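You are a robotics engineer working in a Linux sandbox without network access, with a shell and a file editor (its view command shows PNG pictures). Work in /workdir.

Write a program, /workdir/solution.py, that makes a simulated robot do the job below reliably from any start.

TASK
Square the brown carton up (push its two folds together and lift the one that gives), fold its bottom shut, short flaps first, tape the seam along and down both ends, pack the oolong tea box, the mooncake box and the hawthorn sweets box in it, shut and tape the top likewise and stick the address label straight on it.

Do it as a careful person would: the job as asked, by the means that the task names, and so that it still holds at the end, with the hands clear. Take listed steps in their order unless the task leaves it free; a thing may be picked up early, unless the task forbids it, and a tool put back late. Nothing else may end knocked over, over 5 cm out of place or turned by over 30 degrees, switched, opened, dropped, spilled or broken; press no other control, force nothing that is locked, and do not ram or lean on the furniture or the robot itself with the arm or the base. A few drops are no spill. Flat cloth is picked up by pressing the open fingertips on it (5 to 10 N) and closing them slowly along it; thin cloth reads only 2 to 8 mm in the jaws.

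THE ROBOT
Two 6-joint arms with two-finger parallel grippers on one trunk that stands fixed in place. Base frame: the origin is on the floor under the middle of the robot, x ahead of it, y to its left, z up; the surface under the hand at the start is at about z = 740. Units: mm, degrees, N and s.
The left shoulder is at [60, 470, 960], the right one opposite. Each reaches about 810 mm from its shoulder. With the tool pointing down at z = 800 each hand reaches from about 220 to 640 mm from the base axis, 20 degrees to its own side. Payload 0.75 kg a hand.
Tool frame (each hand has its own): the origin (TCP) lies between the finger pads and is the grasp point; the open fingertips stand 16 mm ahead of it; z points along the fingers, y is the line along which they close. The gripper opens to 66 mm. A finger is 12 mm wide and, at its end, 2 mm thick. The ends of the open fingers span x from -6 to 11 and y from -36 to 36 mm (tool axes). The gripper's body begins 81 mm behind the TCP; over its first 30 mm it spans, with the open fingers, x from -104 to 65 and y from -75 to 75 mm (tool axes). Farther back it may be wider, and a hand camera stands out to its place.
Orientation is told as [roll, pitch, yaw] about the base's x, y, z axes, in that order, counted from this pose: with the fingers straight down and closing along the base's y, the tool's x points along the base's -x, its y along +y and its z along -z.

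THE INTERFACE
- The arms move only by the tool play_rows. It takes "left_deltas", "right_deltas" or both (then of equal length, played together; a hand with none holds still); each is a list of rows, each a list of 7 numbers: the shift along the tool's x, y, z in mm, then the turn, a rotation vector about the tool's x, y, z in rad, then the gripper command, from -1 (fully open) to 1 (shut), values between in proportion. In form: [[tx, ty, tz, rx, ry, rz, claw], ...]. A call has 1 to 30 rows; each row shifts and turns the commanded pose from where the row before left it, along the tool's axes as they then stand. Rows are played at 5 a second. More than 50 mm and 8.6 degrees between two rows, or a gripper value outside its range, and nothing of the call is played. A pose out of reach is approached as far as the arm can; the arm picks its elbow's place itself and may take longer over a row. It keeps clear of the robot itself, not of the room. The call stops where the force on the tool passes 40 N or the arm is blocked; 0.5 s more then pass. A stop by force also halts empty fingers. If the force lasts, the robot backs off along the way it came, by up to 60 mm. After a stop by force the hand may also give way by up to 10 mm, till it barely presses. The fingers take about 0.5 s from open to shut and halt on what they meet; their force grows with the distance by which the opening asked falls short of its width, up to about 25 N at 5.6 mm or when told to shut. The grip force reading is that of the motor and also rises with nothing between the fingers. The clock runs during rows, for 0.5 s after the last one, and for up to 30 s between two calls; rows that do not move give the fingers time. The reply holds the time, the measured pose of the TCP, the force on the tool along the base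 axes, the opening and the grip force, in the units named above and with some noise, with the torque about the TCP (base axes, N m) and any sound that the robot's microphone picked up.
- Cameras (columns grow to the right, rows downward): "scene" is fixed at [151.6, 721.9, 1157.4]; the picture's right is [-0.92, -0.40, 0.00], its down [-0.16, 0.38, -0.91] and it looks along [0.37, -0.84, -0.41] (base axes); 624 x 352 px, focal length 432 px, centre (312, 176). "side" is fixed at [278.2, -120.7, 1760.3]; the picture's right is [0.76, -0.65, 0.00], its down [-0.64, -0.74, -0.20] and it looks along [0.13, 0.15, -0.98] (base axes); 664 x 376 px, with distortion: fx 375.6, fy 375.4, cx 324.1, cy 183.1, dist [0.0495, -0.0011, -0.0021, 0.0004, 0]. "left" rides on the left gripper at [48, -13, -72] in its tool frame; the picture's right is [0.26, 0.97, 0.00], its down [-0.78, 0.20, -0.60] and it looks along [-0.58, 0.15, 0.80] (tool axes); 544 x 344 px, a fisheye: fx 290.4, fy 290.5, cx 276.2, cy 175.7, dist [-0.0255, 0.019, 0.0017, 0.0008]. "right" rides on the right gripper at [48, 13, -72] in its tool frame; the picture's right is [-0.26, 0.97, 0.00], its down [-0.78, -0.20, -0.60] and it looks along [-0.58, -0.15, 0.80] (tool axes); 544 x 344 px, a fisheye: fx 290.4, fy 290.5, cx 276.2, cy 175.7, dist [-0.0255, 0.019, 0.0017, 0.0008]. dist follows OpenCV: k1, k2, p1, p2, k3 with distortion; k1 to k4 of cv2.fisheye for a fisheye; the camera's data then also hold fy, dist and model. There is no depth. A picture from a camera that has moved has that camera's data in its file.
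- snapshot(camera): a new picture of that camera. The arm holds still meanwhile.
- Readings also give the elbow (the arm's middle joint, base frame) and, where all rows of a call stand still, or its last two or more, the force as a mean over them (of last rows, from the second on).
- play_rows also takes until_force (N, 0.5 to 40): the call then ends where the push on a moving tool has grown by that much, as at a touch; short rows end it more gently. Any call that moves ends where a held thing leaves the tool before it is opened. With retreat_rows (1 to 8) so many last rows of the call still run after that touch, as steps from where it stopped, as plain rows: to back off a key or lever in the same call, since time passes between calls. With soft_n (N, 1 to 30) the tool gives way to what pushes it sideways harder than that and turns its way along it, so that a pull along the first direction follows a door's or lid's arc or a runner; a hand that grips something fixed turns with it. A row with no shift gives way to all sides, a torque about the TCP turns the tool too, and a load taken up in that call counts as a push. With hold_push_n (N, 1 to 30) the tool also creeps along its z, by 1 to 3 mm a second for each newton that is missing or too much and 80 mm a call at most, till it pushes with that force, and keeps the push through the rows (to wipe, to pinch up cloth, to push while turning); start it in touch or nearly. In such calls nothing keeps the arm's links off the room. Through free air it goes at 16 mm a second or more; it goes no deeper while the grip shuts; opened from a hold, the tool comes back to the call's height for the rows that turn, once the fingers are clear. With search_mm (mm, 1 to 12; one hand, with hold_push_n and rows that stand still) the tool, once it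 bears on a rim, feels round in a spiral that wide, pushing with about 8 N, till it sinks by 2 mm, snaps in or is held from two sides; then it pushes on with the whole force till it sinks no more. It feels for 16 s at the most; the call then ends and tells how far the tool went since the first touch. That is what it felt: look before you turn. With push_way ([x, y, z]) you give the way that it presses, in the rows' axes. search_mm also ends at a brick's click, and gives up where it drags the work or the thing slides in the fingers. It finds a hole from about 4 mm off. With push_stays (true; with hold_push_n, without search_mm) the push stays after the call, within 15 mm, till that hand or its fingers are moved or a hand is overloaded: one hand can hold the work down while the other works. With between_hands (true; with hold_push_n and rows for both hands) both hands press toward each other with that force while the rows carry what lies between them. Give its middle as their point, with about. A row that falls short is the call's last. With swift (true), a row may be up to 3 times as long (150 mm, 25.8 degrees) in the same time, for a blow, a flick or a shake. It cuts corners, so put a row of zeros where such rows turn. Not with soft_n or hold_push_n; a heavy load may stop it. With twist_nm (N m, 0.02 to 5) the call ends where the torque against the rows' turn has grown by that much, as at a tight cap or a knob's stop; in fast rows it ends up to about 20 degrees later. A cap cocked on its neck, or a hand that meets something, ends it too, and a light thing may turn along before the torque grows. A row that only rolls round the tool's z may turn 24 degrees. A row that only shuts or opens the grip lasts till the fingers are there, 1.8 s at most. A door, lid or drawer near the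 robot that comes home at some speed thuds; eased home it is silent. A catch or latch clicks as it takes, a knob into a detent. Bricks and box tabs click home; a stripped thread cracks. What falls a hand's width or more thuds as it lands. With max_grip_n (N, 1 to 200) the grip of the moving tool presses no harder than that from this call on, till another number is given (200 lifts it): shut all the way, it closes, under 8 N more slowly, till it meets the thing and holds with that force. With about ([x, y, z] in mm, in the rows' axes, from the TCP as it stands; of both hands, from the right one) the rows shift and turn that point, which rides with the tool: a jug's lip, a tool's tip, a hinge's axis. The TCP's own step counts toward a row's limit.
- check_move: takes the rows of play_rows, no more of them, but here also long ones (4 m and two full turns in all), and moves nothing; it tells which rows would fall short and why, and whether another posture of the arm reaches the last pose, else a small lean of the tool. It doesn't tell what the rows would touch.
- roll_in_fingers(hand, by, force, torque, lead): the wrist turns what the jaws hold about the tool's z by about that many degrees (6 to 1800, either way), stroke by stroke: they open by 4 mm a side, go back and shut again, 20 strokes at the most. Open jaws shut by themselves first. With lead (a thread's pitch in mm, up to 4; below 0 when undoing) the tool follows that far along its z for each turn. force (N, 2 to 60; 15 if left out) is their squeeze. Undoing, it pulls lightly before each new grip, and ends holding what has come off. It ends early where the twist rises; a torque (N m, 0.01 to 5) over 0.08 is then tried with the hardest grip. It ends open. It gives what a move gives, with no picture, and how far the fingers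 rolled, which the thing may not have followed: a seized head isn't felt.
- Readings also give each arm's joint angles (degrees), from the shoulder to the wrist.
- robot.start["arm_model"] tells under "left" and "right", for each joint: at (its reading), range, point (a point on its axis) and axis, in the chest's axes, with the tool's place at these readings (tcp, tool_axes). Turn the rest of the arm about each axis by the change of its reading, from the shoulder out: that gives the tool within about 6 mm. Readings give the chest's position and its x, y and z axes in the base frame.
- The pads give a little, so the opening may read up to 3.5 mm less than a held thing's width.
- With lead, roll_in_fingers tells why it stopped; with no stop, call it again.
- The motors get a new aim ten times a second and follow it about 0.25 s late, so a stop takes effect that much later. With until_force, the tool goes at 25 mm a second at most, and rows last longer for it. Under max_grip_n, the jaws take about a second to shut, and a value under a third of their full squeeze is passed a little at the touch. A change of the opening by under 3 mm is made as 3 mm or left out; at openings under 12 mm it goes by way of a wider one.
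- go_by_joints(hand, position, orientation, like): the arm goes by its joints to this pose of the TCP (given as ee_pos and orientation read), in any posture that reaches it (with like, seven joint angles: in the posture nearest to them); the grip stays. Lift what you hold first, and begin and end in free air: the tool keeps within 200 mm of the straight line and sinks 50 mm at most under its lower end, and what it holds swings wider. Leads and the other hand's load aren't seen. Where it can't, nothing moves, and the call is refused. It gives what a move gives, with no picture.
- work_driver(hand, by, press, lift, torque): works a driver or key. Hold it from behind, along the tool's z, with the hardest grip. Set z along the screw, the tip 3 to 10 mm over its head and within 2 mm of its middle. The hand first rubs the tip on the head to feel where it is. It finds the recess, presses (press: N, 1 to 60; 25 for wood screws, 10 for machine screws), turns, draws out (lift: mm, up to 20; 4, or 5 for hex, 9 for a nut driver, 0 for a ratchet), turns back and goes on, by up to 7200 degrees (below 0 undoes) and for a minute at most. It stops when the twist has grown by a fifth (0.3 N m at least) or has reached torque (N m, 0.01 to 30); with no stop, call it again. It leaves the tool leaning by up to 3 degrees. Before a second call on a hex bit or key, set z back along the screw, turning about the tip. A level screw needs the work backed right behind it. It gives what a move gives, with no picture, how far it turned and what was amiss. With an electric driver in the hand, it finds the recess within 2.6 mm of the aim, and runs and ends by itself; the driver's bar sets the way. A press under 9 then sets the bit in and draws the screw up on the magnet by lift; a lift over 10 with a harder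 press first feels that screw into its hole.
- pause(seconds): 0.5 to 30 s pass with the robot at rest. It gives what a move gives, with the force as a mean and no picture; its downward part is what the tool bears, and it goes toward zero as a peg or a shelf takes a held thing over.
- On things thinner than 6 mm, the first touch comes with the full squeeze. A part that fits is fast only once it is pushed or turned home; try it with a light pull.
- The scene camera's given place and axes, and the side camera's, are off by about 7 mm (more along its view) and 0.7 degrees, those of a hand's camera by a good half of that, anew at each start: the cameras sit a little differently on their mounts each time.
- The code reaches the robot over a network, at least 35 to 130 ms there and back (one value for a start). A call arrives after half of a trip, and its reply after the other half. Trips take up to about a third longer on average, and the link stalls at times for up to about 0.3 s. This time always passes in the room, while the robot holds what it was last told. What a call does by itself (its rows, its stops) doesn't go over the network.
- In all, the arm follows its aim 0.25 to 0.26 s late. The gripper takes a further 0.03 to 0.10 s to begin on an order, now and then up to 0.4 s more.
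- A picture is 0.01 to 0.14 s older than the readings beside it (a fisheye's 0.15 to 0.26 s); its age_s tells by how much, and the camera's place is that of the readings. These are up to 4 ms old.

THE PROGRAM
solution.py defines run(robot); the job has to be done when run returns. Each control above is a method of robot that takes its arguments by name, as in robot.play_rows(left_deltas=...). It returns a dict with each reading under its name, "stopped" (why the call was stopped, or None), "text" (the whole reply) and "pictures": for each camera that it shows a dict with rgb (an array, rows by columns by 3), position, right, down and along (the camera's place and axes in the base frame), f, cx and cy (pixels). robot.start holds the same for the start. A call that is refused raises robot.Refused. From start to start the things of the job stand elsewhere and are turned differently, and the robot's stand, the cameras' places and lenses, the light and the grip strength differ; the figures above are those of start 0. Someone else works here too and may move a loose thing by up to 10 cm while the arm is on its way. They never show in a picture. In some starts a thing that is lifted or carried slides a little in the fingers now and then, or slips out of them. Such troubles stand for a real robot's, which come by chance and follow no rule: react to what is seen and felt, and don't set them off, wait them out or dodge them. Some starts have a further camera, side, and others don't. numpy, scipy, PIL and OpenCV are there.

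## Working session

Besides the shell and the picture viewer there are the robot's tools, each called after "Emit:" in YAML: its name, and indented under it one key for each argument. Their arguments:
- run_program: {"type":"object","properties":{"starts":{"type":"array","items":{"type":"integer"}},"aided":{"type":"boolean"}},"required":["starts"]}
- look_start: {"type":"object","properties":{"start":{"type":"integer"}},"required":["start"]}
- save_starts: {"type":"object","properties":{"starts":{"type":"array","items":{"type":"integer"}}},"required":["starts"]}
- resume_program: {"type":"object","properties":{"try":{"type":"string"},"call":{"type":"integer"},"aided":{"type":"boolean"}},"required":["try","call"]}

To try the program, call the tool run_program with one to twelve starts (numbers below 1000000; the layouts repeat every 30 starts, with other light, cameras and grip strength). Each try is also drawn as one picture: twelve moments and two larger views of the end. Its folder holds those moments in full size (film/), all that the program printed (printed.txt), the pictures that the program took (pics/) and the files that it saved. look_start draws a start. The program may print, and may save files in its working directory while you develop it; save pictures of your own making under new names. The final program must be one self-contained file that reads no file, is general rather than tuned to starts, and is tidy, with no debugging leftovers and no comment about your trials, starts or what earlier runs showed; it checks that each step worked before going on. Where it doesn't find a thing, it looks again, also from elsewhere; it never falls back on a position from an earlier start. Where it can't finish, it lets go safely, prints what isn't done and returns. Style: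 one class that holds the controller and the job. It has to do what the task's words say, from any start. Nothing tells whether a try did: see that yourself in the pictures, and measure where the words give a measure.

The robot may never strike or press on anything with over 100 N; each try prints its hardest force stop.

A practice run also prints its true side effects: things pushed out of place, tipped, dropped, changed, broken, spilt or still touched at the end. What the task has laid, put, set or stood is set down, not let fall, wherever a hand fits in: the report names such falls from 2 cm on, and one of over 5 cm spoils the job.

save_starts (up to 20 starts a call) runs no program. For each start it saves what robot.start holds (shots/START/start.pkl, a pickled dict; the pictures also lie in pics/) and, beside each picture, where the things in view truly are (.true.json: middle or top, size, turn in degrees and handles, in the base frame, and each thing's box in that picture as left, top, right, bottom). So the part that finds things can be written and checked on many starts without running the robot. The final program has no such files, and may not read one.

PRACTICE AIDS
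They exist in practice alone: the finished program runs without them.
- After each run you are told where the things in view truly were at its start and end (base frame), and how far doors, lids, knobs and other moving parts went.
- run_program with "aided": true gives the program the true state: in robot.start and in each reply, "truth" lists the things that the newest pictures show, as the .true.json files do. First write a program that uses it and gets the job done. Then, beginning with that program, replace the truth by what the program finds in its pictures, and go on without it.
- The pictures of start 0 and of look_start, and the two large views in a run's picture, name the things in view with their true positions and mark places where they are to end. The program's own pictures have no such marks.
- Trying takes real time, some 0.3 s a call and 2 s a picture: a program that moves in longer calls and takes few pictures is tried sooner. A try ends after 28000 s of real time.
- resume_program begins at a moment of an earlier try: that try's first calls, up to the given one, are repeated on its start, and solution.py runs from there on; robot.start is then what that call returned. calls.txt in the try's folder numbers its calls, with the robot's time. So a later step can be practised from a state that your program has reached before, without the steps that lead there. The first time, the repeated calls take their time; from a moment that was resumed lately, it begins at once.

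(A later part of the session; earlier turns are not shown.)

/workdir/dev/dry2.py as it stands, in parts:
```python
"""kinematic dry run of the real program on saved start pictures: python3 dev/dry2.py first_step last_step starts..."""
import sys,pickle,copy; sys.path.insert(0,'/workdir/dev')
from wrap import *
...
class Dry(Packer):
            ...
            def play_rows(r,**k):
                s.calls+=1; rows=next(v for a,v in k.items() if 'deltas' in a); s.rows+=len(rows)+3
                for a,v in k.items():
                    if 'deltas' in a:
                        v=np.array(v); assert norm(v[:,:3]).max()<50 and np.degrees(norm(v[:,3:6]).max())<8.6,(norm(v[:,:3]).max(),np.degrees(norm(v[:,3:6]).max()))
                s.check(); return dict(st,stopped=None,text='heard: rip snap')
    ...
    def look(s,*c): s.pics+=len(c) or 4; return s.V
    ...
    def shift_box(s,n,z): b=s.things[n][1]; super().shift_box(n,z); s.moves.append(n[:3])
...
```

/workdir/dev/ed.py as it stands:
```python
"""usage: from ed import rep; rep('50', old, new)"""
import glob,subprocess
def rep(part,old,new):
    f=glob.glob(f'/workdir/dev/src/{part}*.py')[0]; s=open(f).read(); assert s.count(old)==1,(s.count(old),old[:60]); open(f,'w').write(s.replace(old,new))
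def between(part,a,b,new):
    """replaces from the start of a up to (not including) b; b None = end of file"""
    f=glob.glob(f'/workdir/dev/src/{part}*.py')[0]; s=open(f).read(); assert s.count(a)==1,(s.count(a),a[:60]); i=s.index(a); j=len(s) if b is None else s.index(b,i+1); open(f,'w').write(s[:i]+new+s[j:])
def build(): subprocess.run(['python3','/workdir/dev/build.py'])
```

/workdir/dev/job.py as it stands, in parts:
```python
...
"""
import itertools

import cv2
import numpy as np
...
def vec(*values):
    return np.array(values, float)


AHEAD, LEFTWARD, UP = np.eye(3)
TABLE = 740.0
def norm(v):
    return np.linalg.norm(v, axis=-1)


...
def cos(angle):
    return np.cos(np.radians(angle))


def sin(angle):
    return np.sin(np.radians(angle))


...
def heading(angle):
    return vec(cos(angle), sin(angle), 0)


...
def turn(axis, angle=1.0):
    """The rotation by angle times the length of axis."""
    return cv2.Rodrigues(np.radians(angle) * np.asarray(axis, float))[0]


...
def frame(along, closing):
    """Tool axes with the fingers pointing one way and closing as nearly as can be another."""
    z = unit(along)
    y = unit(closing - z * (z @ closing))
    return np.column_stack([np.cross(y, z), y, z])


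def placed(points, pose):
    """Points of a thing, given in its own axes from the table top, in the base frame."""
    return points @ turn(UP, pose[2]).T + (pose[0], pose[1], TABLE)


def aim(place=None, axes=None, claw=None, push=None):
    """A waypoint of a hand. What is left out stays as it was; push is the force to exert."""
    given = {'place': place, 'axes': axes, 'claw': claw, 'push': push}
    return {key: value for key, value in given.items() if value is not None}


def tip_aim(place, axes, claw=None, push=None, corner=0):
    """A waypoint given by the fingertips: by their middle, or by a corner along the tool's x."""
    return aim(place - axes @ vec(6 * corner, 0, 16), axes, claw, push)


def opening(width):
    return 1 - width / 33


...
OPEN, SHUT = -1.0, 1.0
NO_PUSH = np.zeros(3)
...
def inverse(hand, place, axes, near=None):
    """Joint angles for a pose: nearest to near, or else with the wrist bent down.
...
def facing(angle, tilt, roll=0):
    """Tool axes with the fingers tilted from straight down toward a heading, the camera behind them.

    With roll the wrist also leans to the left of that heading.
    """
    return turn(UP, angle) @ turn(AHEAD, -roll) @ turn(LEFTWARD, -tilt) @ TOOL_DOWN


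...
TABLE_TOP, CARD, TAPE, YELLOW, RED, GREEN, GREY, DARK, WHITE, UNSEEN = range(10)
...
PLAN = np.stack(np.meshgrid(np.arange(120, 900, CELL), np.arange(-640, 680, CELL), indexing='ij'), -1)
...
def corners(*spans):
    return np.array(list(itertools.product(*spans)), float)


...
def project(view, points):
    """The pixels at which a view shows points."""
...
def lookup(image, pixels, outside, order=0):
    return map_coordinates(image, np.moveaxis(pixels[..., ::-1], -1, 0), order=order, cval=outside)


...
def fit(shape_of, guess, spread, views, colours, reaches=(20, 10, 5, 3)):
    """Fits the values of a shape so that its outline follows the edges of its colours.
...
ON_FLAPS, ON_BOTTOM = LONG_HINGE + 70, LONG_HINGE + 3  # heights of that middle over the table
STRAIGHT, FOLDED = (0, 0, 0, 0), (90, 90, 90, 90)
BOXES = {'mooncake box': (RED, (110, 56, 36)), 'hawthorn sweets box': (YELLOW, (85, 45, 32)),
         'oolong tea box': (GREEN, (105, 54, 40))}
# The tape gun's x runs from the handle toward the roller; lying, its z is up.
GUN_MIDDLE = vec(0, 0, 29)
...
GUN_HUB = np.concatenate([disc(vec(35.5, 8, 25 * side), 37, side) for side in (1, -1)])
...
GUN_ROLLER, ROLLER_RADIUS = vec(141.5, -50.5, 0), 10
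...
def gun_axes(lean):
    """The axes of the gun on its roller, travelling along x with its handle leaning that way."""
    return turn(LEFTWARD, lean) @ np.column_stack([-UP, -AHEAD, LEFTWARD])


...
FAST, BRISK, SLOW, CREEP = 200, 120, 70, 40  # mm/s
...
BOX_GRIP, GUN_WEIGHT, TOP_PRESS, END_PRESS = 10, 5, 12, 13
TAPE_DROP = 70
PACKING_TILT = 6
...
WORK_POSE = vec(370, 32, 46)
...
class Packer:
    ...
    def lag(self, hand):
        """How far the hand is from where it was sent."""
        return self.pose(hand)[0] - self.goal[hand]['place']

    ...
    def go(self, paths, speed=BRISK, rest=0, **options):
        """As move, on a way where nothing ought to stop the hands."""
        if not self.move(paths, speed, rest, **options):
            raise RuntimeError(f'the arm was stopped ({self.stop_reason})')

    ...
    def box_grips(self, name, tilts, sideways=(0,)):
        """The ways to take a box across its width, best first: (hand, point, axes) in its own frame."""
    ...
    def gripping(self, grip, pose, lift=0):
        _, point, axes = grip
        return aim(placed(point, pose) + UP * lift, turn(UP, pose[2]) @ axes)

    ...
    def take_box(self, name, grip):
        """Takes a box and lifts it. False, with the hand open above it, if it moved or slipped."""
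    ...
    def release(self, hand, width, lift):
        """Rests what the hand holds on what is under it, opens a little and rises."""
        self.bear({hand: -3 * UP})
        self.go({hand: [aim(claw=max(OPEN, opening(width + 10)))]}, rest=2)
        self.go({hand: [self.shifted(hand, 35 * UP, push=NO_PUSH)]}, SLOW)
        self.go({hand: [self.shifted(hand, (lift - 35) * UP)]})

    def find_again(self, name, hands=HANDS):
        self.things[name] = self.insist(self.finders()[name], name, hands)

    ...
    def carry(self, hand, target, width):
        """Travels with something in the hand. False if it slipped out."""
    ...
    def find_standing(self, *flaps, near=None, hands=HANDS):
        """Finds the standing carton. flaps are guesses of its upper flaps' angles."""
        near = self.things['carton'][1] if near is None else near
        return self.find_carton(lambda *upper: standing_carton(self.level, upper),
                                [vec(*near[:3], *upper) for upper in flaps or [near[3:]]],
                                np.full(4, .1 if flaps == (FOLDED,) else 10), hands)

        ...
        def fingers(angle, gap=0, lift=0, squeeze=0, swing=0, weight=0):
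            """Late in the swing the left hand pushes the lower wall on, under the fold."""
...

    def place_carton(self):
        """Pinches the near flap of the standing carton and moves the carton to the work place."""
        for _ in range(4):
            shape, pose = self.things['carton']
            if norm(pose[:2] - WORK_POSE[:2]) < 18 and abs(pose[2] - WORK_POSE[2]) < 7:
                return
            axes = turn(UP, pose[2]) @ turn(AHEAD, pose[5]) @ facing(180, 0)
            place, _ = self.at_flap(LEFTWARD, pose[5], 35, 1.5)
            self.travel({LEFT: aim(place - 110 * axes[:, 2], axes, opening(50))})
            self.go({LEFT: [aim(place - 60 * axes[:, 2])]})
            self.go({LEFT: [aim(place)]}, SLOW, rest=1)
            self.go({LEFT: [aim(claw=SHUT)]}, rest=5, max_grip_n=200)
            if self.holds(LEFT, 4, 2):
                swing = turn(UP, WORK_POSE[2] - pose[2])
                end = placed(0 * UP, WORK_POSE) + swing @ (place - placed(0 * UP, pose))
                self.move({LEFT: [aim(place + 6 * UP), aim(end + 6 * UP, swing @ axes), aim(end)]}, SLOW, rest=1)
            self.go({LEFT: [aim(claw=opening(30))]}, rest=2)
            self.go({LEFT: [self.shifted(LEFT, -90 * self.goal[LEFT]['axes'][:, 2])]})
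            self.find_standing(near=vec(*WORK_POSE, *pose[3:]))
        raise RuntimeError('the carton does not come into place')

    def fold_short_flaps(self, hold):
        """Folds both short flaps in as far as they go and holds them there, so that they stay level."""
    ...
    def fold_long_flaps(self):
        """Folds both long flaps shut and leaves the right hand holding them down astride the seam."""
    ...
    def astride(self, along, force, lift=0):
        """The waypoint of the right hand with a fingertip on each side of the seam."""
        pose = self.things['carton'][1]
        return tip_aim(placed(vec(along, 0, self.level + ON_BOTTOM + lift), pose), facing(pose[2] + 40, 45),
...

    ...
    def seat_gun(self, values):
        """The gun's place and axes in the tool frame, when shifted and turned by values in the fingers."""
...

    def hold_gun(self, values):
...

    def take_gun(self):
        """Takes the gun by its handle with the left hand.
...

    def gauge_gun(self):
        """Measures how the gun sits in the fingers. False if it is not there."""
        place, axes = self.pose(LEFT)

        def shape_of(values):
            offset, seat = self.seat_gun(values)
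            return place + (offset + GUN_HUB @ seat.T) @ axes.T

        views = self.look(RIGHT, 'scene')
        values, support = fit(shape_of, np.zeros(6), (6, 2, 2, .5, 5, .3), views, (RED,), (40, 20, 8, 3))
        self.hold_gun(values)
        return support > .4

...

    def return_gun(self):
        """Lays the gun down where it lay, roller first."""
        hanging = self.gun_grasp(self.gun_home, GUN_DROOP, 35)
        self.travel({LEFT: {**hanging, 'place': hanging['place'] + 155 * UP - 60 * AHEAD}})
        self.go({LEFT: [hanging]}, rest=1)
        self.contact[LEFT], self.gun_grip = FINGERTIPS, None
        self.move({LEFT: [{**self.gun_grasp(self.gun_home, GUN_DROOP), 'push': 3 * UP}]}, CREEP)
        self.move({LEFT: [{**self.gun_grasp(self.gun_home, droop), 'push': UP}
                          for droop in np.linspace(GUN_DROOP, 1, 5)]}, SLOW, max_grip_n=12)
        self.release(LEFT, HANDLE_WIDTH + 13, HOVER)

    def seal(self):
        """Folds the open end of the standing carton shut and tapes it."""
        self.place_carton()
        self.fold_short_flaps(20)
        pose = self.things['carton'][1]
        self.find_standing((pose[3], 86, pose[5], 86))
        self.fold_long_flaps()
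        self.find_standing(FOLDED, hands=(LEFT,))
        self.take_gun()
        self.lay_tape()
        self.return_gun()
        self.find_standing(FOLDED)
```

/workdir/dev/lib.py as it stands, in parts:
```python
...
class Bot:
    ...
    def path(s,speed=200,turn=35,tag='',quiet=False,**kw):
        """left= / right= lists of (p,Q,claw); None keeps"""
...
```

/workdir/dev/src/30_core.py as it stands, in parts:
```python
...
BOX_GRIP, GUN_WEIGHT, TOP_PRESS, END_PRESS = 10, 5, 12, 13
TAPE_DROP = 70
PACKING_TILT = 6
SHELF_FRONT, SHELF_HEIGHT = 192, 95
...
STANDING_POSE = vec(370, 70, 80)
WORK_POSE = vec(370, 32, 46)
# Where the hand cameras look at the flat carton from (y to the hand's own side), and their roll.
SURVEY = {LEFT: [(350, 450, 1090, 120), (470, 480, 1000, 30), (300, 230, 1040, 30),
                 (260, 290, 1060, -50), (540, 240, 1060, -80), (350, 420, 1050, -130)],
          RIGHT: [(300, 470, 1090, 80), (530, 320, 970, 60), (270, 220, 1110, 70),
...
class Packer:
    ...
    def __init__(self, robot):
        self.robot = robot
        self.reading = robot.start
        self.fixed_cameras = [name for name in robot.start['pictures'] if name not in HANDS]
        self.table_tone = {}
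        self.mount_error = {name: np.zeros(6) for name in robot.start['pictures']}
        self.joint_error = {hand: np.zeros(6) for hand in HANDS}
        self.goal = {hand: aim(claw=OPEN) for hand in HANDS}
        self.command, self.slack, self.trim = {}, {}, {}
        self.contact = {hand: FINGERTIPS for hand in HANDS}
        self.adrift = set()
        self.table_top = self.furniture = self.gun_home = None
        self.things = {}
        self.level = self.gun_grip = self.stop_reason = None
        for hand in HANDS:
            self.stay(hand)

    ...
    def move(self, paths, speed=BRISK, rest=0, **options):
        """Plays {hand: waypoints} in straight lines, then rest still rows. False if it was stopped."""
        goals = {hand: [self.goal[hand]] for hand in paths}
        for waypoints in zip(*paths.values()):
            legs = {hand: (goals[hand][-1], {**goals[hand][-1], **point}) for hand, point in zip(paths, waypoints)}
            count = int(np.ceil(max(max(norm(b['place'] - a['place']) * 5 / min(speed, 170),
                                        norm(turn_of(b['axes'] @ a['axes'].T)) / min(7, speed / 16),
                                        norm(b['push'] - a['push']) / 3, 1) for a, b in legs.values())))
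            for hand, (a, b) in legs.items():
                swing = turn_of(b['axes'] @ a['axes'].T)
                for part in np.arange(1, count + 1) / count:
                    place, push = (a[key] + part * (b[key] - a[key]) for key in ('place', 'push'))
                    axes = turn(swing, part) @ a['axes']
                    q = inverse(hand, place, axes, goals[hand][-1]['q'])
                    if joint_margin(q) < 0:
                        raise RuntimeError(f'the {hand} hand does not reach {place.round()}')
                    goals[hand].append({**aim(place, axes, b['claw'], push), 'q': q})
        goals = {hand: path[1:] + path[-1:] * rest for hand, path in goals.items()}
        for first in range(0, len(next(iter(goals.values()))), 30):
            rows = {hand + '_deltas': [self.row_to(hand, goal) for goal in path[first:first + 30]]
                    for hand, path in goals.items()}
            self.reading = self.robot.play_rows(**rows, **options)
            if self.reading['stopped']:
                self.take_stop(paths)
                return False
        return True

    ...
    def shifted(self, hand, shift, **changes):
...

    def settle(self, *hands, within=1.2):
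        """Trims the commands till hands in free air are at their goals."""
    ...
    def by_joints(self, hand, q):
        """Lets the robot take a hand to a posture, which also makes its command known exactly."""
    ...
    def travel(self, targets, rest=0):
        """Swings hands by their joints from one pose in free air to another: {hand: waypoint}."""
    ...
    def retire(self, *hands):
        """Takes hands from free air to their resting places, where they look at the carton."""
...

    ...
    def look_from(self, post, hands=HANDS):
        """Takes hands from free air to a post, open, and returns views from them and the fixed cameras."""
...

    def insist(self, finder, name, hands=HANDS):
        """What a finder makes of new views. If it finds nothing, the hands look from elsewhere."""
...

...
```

View /workdir/v/a.png

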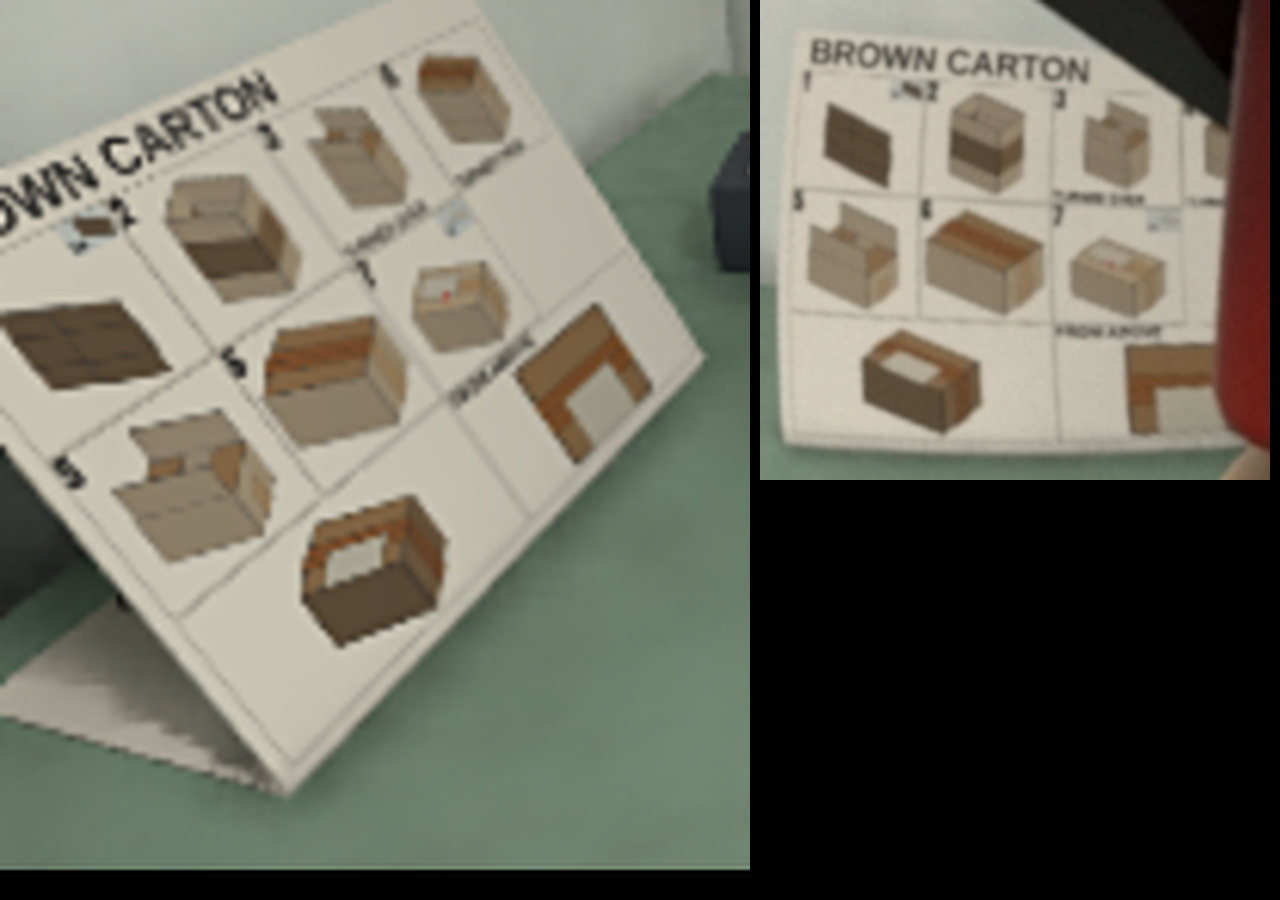

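```bash
cd /workdir; python3 - <<'E'
import sys; sys.path.insert(0,'dev')
from ed import *
rep('30',"TAPE_DROP = 70\nPACKING_TILT = 6","TAPE_DROP = 66\nPACKING_TILT, PACKING_ROLL = 4, 9")
rep('30',"WORK_POSE = vec(370, 32, 46)\n","WORK_POSE = vec(370, 32, 46)\nPACKING_POSE = {LEFT: vec(370, 50, 60), RIGHT: vec(365, -35, 55)}\nLABEL_POSTURE = vec(23, 17, 123, 25, -27, -108)\n")
rep('30',"""            self.reading = self.robot.play_rows(**rows, **options)
""","""            self.reading = self.robot.play_rows(**rows, **options)
            self.rips += len(re.findall(r'\\brip\\b', self.reading['text']))
""")
rep('30',"        self.things = {}\n","        self.things, self.packed, self.rips = {}, {}, 0\n")
rep('00',"import itertools\n","import itertools\nimport re\n")
between('60',"    def gauge_gun(self):","    def return_gun(self):",'''    def gun_aim(self, roller, axes, push=NO_PUSH):
        """The waypoint that has the roller's middle at a place and the gun along these axes."""
        tool = axes @ self.gun_grip[1].T
        return aim(roller - tool @ self.contact[LEFT], tool, push=push)

    def gauge_gun(self):
        """Shows the gun's hub aslant to the scene camera, to measure how the gun sits in the fingers."""
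        self.travel({LEFT: self.gun_aim(vec(340, 240, TABLE + 170), turn(UP, 75) @ gun_axes(0))}, rest=2)
        place, axes = self.pose(LEFT)

        def shape_of(values):
            offset, seat = self.seat_gun(values)
            return place + (offset + GUN_HUB @ seat.T) @ axes.T

        values, support = fit(shape_of, np.zeros(6), (4, 2, 4, 2, 4, .5), self.look('scene'), (RED,), (40, 20, 8, 3))
        if support > .5:
            self.hold_gun(values * (1, 0, 1, 0, 1, 0))

    def rolling(self, along, height, lean, aside=0, forward=0, down=0):
        """The waypoint that has the roller's middle at a place by the seam, and pushes it along the seam and down."""
        pose = self.things['carton'][1]
        body = turn(UP, pose[2])
        roller = placed(vec(along, aside, self.level + ON_BOTTOM + height), pose)
        return self.gun_aim(roller, body @ gun_axes(lean), body @ vec(forward, 0, -down))

    def lay_tape(self):
        """Rolls one strip up the near end, along the seam and down the far end, and tears it off.

        On the ends the roller's load prises the fingers apart, by which the gun swings back in them.
        """
        end, top = 103 + ROLLER_RADIUS, ROLLER_RADIUS
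        self.gauge_gun()
        width, rips = self.width(LEFT), self.rips
        self.travel({LEFT: self.rolling(-50, 35, 0, 130)})
        self.go({LEFT: [self.rolling(-132, 30, 0, 70), self.rolling(-132, 0, -3, 30)]})
        for force in END_PRESS + vec(0, 4, 8):
            self.go({LEFT: [self.rolling(-132, -10, -5), self.rolling(-132, -TAPE_DROP, -5)]}, rest=1)
            self.go({LEFT: [self.rolling(-end, -TAPE_DROP, -5, forward=force)]}, CREEP, rest=1)
            self.go({LEFT: [self.rolling(-end, -10, -5, forward=force), self.rolling(-end, -6, -5, forward=5)]}, CREEP)
            if self.rips > rips:
                break
        for along in (-88, -72, -56):
            self.go({LEFT: [self.rolling(-end, 24, -5, forward=5)]}, CREEP)
            along += 12 * np.clip(self.width(LEFT) - width, 0, 2.5)
            self.go({LEFT: [self.rolling(along, 22, -3), self.rolling(along, top, -3, down=TOP_PRESS)]}, CREEP, rest=1)
            if self.lag(LEFT)[2] > -18:
                break
        self.go({RIGHT: [self.astride(50, 0, 20), self.shifted(RIGHT, vec(0, -150, 70), push=NO_PUSH)]})
        self.go({LEFT: [self.rolling(60, top, 5, down=TOP_PRESS)]}, CREEP)
        self.hold_down(-70)
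        self.go({LEFT: [self.rolling(75, top, 30, down=10), self.rolling(90, top, 50, down=9),
                        self.rolling(125, top, 58, down=9), self.rolling(125, -16, 65),
                        self.rolling(end, -16, 68, forward=-END_PRESS),
                        self.rolling(end, -TAPE_DROP, 72, forward=-END_PRESS)]}, CREEP, rest=1)
        self.go({LEFT: [self.rolling(135, 8 - TAPE_DROP, 60), self.rolling(205, 30 - TAPE_DROP, 40)]}, SLOW)
        self.go({LEFT: [self.rolling(190, 40, 25)], RIGHT: [self.astride(-70, 0, 90)]})

    def hold_down(self, along):
        """Brings the right hand from nearby onto the shut flaps."""
        self.go({RIGHT: [self.astride(along, 0, 40), self.astride(along, 0, 15)]})
        self.go({RIGHT: [self.astride(along, 0), self.astride(along, 15)]}, CREEP)

''')
between('60',"    def seal(self):",None,'''    def is_taped(self):
        """Whether the seam and 50 mm of each end are more orange than the card beside them."""
        pose = self.things['carton'][1]
        stations = np.r_[-151:-120:15, -80:81:20, 121:152:15]
        runs, asides = np.meshgrid(stations, (-50, -42, -10, 0, 10, 42, 50), indexing='ij')
        heights = self.level + ON_BOTTOM - np.maximum(0, np.abs(runs) - 103)
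        points = placed(np.dstack([np.clip(runs, -103, 103), asides, heights]), pose)
        normals = np.where(np.abs(stations)[:, None] > 103, np.outer(np.sign(stations), heading(pose[2])), UP)
        best = np.zeros(len(stations))
        for post in [REST, *ELSEWHERE]:
            for view in self.look_from(post):
                pixels = project(view, points)
                tint = np.log(lookup(view['light'][..., 0] / view['light'][..., 2], pixels, np.nan, order=1))
                sight = view['eye'] - points[:, 3]
                shown = (sight * normals).sum(1) > .15 * norm(sight)
                shown &= np.isin(lookup(view['colour'], pixels, UNSEEN), (CARD, TAPE, YELLOW, DARK)).all(1)
                excess = np.median(tint[:, 2:5], 1) - np.median(tint[:, [0, 1, 5, 6]], 1)
                best = np.fmax(best, np.where(shown, excess, 0))
            self.tape_seen = best
            if best.min() > .14:
                return True
        return False

    def shut_flaps(self):
        """Folds whatever flaps stand open, and leaves the right hand holding them down."""
        pose = self.things['carton'][1]
        if min(pose[3], pose[5]) > 80:
            self.travel({RIGHT: self.astride(50, 0, 90)})
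            return self.hold_down(50)
        self.place_carton(WORK_POSE)
        for hold in (20, 30, 30, None):
            pose = self.things['carton'][1]
            if min(pose[4], pose[6]) > 75:
                break
            if hold is None:
                raise RuntimeError('the short flaps do not stay down')
            self.fold_short_flaps(hold)
            self.find_standing(*((pose[3], far, pose[5], near) for far, near in [(86, 86), (0, 86), (86, 0), (0, 0)]))
        self.fold_long_flaps()
        self.find_standing(FOLDED, hands=(LEFT,))

    def seal(self):
        """Folds the open end of the standing carton shut and tapes it."""
        self.shut_flaps()
        self.take_gun()
        self.lay_tape()
        self.return_gun()
        self.find_standing(FOLDED)
        if not self.is_taped():
            raise RuntimeError('the tape does not cover the seam and both ends')

''')
rep('50','''    def place_carton(self):
        """Pinches the near flap of the standing carton and moves the carton to the work place."""
        for _ in range(4):
            shape, pose = self.things['carton']
            if norm(pose[:2] - WORK_POSE[:2]) < 18 and abs(pose[2] - WORK_POSE[2]) < 7:''','''    def place_carton(self, target):
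        """Pinches the left flap of the standing carton and moves the carton to a pose."""
        for _ in range(4):
            pose = self.things['carton'][1]
            if norm(pose[:2] - target[:2]) < 18 and abs(pose[2] - target[2]) < 7:''')
rep('50',"""                swing = turn(UP, WORK_POSE[2] - pose[2])
                end = placed(0 * UP, WORK_POSE) + swing""","""                swing = turn(UP, target[2] - pose[2])
                end = placed(0 * UP, target) + swing""")
rep('50',"self.find_standing(near=vec(*WORK_POSE, *pose[3:]))","self.find_standing(near=vec(*target, *pose[3:]))")
E
cat > dev/src/70_pack.py <<'E'
    # ------------------------------------------------------------------------------ packing

    def packing_grip(self, name):
        """An upright grip on the middle of a box that lies flat, with the box moved first if it has none."""
        for _ in range(6):
            self.find_again(name)
            for grip in self.box_grips(name, (PACKING_TILT,)):
                if abs(grip[1][0]) < 1:
                    return grip
            self.shift_box(name, norm(PLAN - PACKING_POSE[RIGHT][:2]) < 250)
        raise RuntimeError(f'there is no way to take the {name}')

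    def find_packed(self, name, views):
        """Where views show a box inside the carton, in the carton's frame, or None."""
        colour, size = BOXES[name]
        floor = FLOOR + PACKED_AT[name][1]
        spots = corners(np.arange(-95, 96, 5), np.arange(-65, 66, 5), (floor + size[2],))
        points = placed(spots, self.things['carton'][1])
        seen = max((lookup(view['colour'], project(view, points), UNSEEN) == colour for view in views), key=np.sum)
        return spots[seen].mean(0) if 25 * seen.sum() > size[0] * size[1] / 4 else None

    def pack_box(self, name):
        """Sets a box down across the carton.

        The hand only just fits between the short flaps, so for a place off the middle it leans toward the middle.
        """
        grip = self.packing_grip(name)
        hand = grip[0]
        self.place_carton(PACKING_POSE[hand])
        pose = self.things['carton'][1]
        along, rest = PACKED_AT[name]
        _, width, height = np.ptp(self.things[name][0], axis=(0, 1))
        if rest:
            along = np.clip(np.mean([spot[0] for spot in self.packed.values()]), -8, 8)

        def inside(side, lift):
            axes = turn(UP, pose[2]) @ turn(LEFTWARD, -PACKING_ROLL * np.sign(PACKED_AT[name][0]))
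            return aim(placed(vec(along, 3 * side, FLOOR + rest + height + lift), pose),
                       axes @ facing(90 * side, PACKING_TILT))

        def roll(waypoint):
            return inverse(hand, waypoint['place'], waypoint['axes'])[5]

        taking = roll(self.gripping(grip, self.things[name][1]))
        side = min((1, -1), key=lambda side: abs(roll(inside(side, 0)) - taking) + 9 * max(0, abs(roll(inside(side, 0))) - 160))
        above = 190 - FLOOR - rest
        if not (self.take_box(name, grip) and self.carry(hand, self.gripping(grip, self.things[name][1], 190), width)
                and self.carry(hand, inside(side, above), width)):
            raise RuntimeError(f'the {name} is not in the hand')
        self.go({hand: [inside(side, 95)]}, SLOW, rest=1)
        self.settle(hand)
        self.go({hand: [inside(side, 2)]}, CREEP, rest=1)
        self.release(hand, width - 2, above)
        self.packed[name] = self.insist(lambda views: self.find_packed(name, views), name)
        del self.things[name]
        self.find_standing()

E
cat > dev/src/80_label.py <<'E'
    # -------------------------------------------------------------------------------- label

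    def pinching(self, place, angle, tilt, claw=None):
        """A waypoint of the right hand with one finger over the other, pointing to a heading and tilted down."""
        return aim(place, turn(UP, angle) @ turn(LEFTWARD, tilt) @ frame(AHEAD, -UP), claw)

    def take_label(self):
        """Pinches the label's free end and draws the label off its feeder."""
        self.find_again('feeder')
        pose = self.things['feeder'][1]

        def at(along, lift, claw=None):
            return self.pinching(placed(vec(along - 55, 0, 75 + lift), pose), pose[2], 16, claw)

        start = at(-45, 110)
        self.go({RIGHT: [aim(claw=opening(30))]})
        self.by_joints(RIGHT, inverse(RIGHT, start['place'], start['axes'], LABEL_POSTURE))
        self.go({RIGHT: [at(-40, 4)]}, SLOW, rest=1)
        self.settle(RIGHT)
        self.go({RIGHT: [at(0, 2)]}, CREEP, rest=1)
        self.settle(RIGHT)
        self.go({RIGHT: [aim(claw=SHUT)]}, rest=5, max_grip_n=200)
        self.go({RIGHT: [at(-40, 10), at(-100, 35)]}, CREEP)
        self.go({RIGHT: [at(-100, 140)]})

    def stick_label(self):
        """Lays the label on the carton, far end first. The left hand holds it while the right one lets go."""
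        pose = self.things['carton'][1]
        top = 2 * ON_BOTTOM

        def laying(angle, lift=0):
            place = placed(vec(57 - 113 * cos(angle), LABEL_ASIDE, top + 113 * sin(angle) + lift), pose)
            return self.pinching(place, pose[2], 24)

        def pressing(along, lift, force=0):
            return tip_aim(placed(vec(along, LABEL_ASIDE, top + lift), pose), facing(pose[2] - 90, 25), opening(0), -force * UP, 1)

        self.go({RIGHT: [laying(42, 25)]}, rest=2)
        self.settle(RIGHT, within=2)
        self.travel({LEFT: pressing(25, 130)})
        self.go({RIGHT: [laying(angle) for angle in (42, 32, 22, 14, 7)]}, CREEP, rest=1)
        self.go({LEFT: [pressing(25, 15)]})
        self.go({LEFT: [pressing(25, 0), pressing(25, 0, 12)]}, CREEP, rest=1)
        self.go({RIGHT: [aim(claw=opening(12))]}, rest=2)
        self.go({RIGHT: [self.shifted(RIGHT, 5 * UP - 60 * heading(pose[2]))]}, CREEP)
        self.go({RIGHT: [self.shifted(RIGHT, 110 * UP - 20 * heading(pose[2]))]})
        self.retire(RIGHT)
        for along in (-10, -45, 45):
            self.go({LEFT: [self.shifted(LEFT, 25 * UP, push=NO_PUSH), pressing(along, 20)]}, SLOW)
            self.go({LEFT: [pressing(along, 0), pressing(along, 0, 10)]}, CREEP, rest=2)
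        self.go({LEFT: [pressing(45, 100)]})

    def label(self):
        self.take_label()
        self.stick_label()

E
python3 - <<'E'
import sys; sys.path.insert(0,'/workdir/dev')
from ed import *
rep('20',"# The tape gun's x runs","# Where each box goes: along the carton, and how far above its floor. The last lies on the other two.\nPACKED_AT = {'oolong tea box': (30, 0), 'mooncake box': (-30, 0), 'hawthorn sweets box': (0, 40)}\nFLOOR = 6\n# The tape gun's x runs")
rep('30',"LABEL_POSTURE =","LABEL_ASIDE = -12\nLABEL_POSTURE =")
build()
E
sed -n 60,90p dev/dry2.py; cat dev/build.py; ls /tmp/lay*.pkl | wc -l
```

```text
realfit=job.fit
def picture(P,start):
    im=np.dstack([255-np.minimum(P.furniture,120)*1.5]*3).astype(np.uint8); im[P.table_top]=(200,255,200)
    for T,c in((start,(255,0,0)),(P.things,(0,0,255))):
        for s,p in T.values(): cv2.polylines(im,list(np.int32(cells(placed(s,p)))),True,c)
    for path in P.paths:
        for p in path: cv2.polylines(im,[np.int32(cells(placed(block((-170,170),(-121,121),(0,1))[4],p)))],True,(0,160,160))
    im=im[::-1,::-1][20:,30:-10].copy(); cv2.putText(im,str(P.n),(2,14),0,.5,(0,0,0)); return im
def report(P,tag):
    print(tag,'t=%d calls %d pics %d'%(P.rows/5,P.calls,P.pics),*['%s %.0f'%(k,v[0])+(' <%s %s>'%v[1:] if v[0]<{'arms':20,'joint':3,'q6':7,'room':8}[k] else '') for k,v in sorted(P.worst.items())]); P.worst={}
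if __name__=='__main__':
    ims=[]
    for n in map(int,sys.argv[1:]) if sys.argv[1:] else range(30):
        job.fit=realfit; P=Dry(n); start={}; P.paths=[]; P.moves=[]
        try:
            P.survey(); start=dict(P.things); P.lay_out()
        except RuntimeError as e: print('FAIL',e)
        report(P,'%2d moves %d%s slides %d end %s'%(n,len(P.moves),'D'*P.moves.count('draw'),len(P.paths),P.things['carton'][1].round())); ims.append(picture(P,start))
        P.robot=None; pickle.dump({k:v for k,v in P.__dict__.items() if not callable(v) and k not in('V','robot')},open(f'/tmp/lay{n}.pkl','wb'))
    ims+=[ims[0]*0]*(-len(ims)%6); cv2.imwrite('/workdir/v/m.png',np.vstack([np.hstack(ims[i:i+6]) for i in range(0,len(ims),6)]))
import glob
open('/workdir/dev/job.py','w').write(''.join(open(f).read() for f in sorted(glob.glob('/workdir/dev/src/*.py'))))
30
```

```bash
cd /workdir; ls dev dev/src; wc -l dev/src/*.py; cat dev/ed.py; cat dev/p.sh; cat solution.py
```

```text
dev:
__pycache__
build.py
camerr.py
design.py
dry.py
dry2.py
dry3.py
ed.py
errfit.py
geo.py
job.py
lay.py
lay2.py
lib.py
mont.py
p.sh
pnp.py
src
st
st2
t.py
viz.py
wrap.py

dev/src:
00_base.py
10_vision.py
20_things.py
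30_core.py
40_table.py
50_carton.py
60_tape.py
70_pack.py
80_label.py
  191 dev/src/00_base.py
  224 dev/src/10_vision.py
   82 dev/src/20_things.py
  308 dev/src/30_core.py
  262 dev/src/40_table.py
  241 dev/src/50_carton.py
  173 dev/src/60_tape.py
   57 dev/src/70_pack.py
   56 dev/src/80_label.py
 1594 total
"""usage: from ed import rep; rep('50', old, new)"""
import glob,subprocess
def rep(part,old,new):
    f=glob.glob(f'/workdir/dev/src/{part}*.py')[0]; s=open(f).read(); assert s.count(old)==1,(s.count(old),old[:60]); open(f,'w').write(s.replace(old,new))
def between(part,a,b,new):
    """replaces from the start of a up to (not including) b; b None = end of file"""
    f=glob.glob(f'/workdir/dev/src/{part}*.py')[0]; s=open(f).read(); assert s.count(a)==1,(s.count(a),a[:60]); i=s.index(a); j=len(s) if b is None else s.index(b,i+1); open(f,'w').write(s[:i]+new+s[j:])
def build(): subprocess.run(['python3','/workdir/dev/build.py'])
#!/bin/bash
# compact print of the last run: p.sh [first [last]]
f=$(ls -d /workdir/runs/* | tail -1)/printed.txt; [ -n "$RUN" ] && f=$(ls -d /workdir/runs/$RUN*)/printed.txt
python3 - "$f" "${1:-0}" "${2:-9999}" <<'P'
import sys,re
L=open(sys.argv[1]).read().replace('\n      T ','  T ').split('\n'); n=0; last=[]
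for l in L:
    m=re.search(r'(?:#|== call )(\d+)',l)
    if m: n=int(m.group(1))
    if '  T ' in l:
        a,*ts=l.split('  T '); l=' T '.join([a]+[t for t in ts if t not in last]); last=ts
    if l.strip() and int(sys.argv[2])<=n<=int(sys.argv[3]): print(re.sub(r'  +',' ',l.replace('-0 ','0 '))[:260])
P
import sys; sys.path.insert(0,'/workdir/dev')
from wrap import *
def run(robot):
    P=begin(robot); trace(P,False,False); self=P
    def rel(tag):
        t=P.robot.truth['red tape gun']; p,Q=P.pose(LEFT); h=vec(*t['handles'][0]); c=vec(*t['centre'])
        x=unit(c-h-19*Q[:,1]*np.sign((c-h)@Q[:,1])); z=unit(np.cross(x,Q[:,1])); z*=np.sign(z[2])
        print('  ',tag,'w %.1f f %.1f'%(P.width(LEFT),P.reading['left_gripper_force']),'tcp in gun x %.0f z %.0f'%((p-c)@x,(p-c)@z),'droop %.0f'%np.degrees(np.arcsin(-x[2])),'lag',P.lag(LEFT).round(),'foot',t['foot_top_z'][0],P.reading['left_wrist_force'])
    try:
      for force,stepwise in ((12,0),(12,1),(12,0),(18,0),(200,1),(200,0)):
        print('force',force)
        self.find_again('gun', (LEFT,))
        pose = self.things['gun'][1]
        self.travel({LEFT: {**self.gun_grasp(pose, 0, 130), 'claw': opening(46)}}, rest=2)
        seen, support = fit(lambda v: placed(GUN_RED + GUN_MIDDLE, v), pose, (5, 10, 4), self.look(LEFT), (RED,))
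        self.gun_home = seen if self.gun_home is None else self.gun_home
        self.go({LEFT: [self.gun_grasp(seen, 0, 45)]}, rest=1)
        self.settle(LEFT)
        self.move({LEFT: [self.gun_grasp(seen)]}, CREEP, rest=1); self.settle(LEFT)
        self.move({LEFT: [aim(claw=SHUT)]}, rest=5, max_grip_n=force); rel('shut')
        W=[{**self.gun_grasp(seen, droop), 'push': 3 * UP} for droop in np.linspace(0, GUN_DROOP, 5)[1:]]
        for w in ([[w] for w in W] if stepwise else [W]):
            ok=self.move({LEFT: w}, SLOW, rest=1); rel('droop')
            if not ok: break
        self.move({LEFT: [aim()]}, rest=3, max_grip_n=200); rel('firm')
        if self.holds(LEFT, HANDLE_WIDTH, 7):
            self.hold_gun(np.zeros(6))
            self.move({LEFT: [self.shifted(LEFT, 190 * UP - 60 * AHEAD, push=NO_PUSH)]}); rel('up')
            self.return_gun()
        else: self.move({LEFT: [aim(claw=opening(46), push=NO_PUSH), aim(), self.shifted(LEFT, HOVER * UP)]}, SLOW)
        gun(P)
    except Exception as e: print('FAIL',repr(e))
    print('\n'*3000)
```

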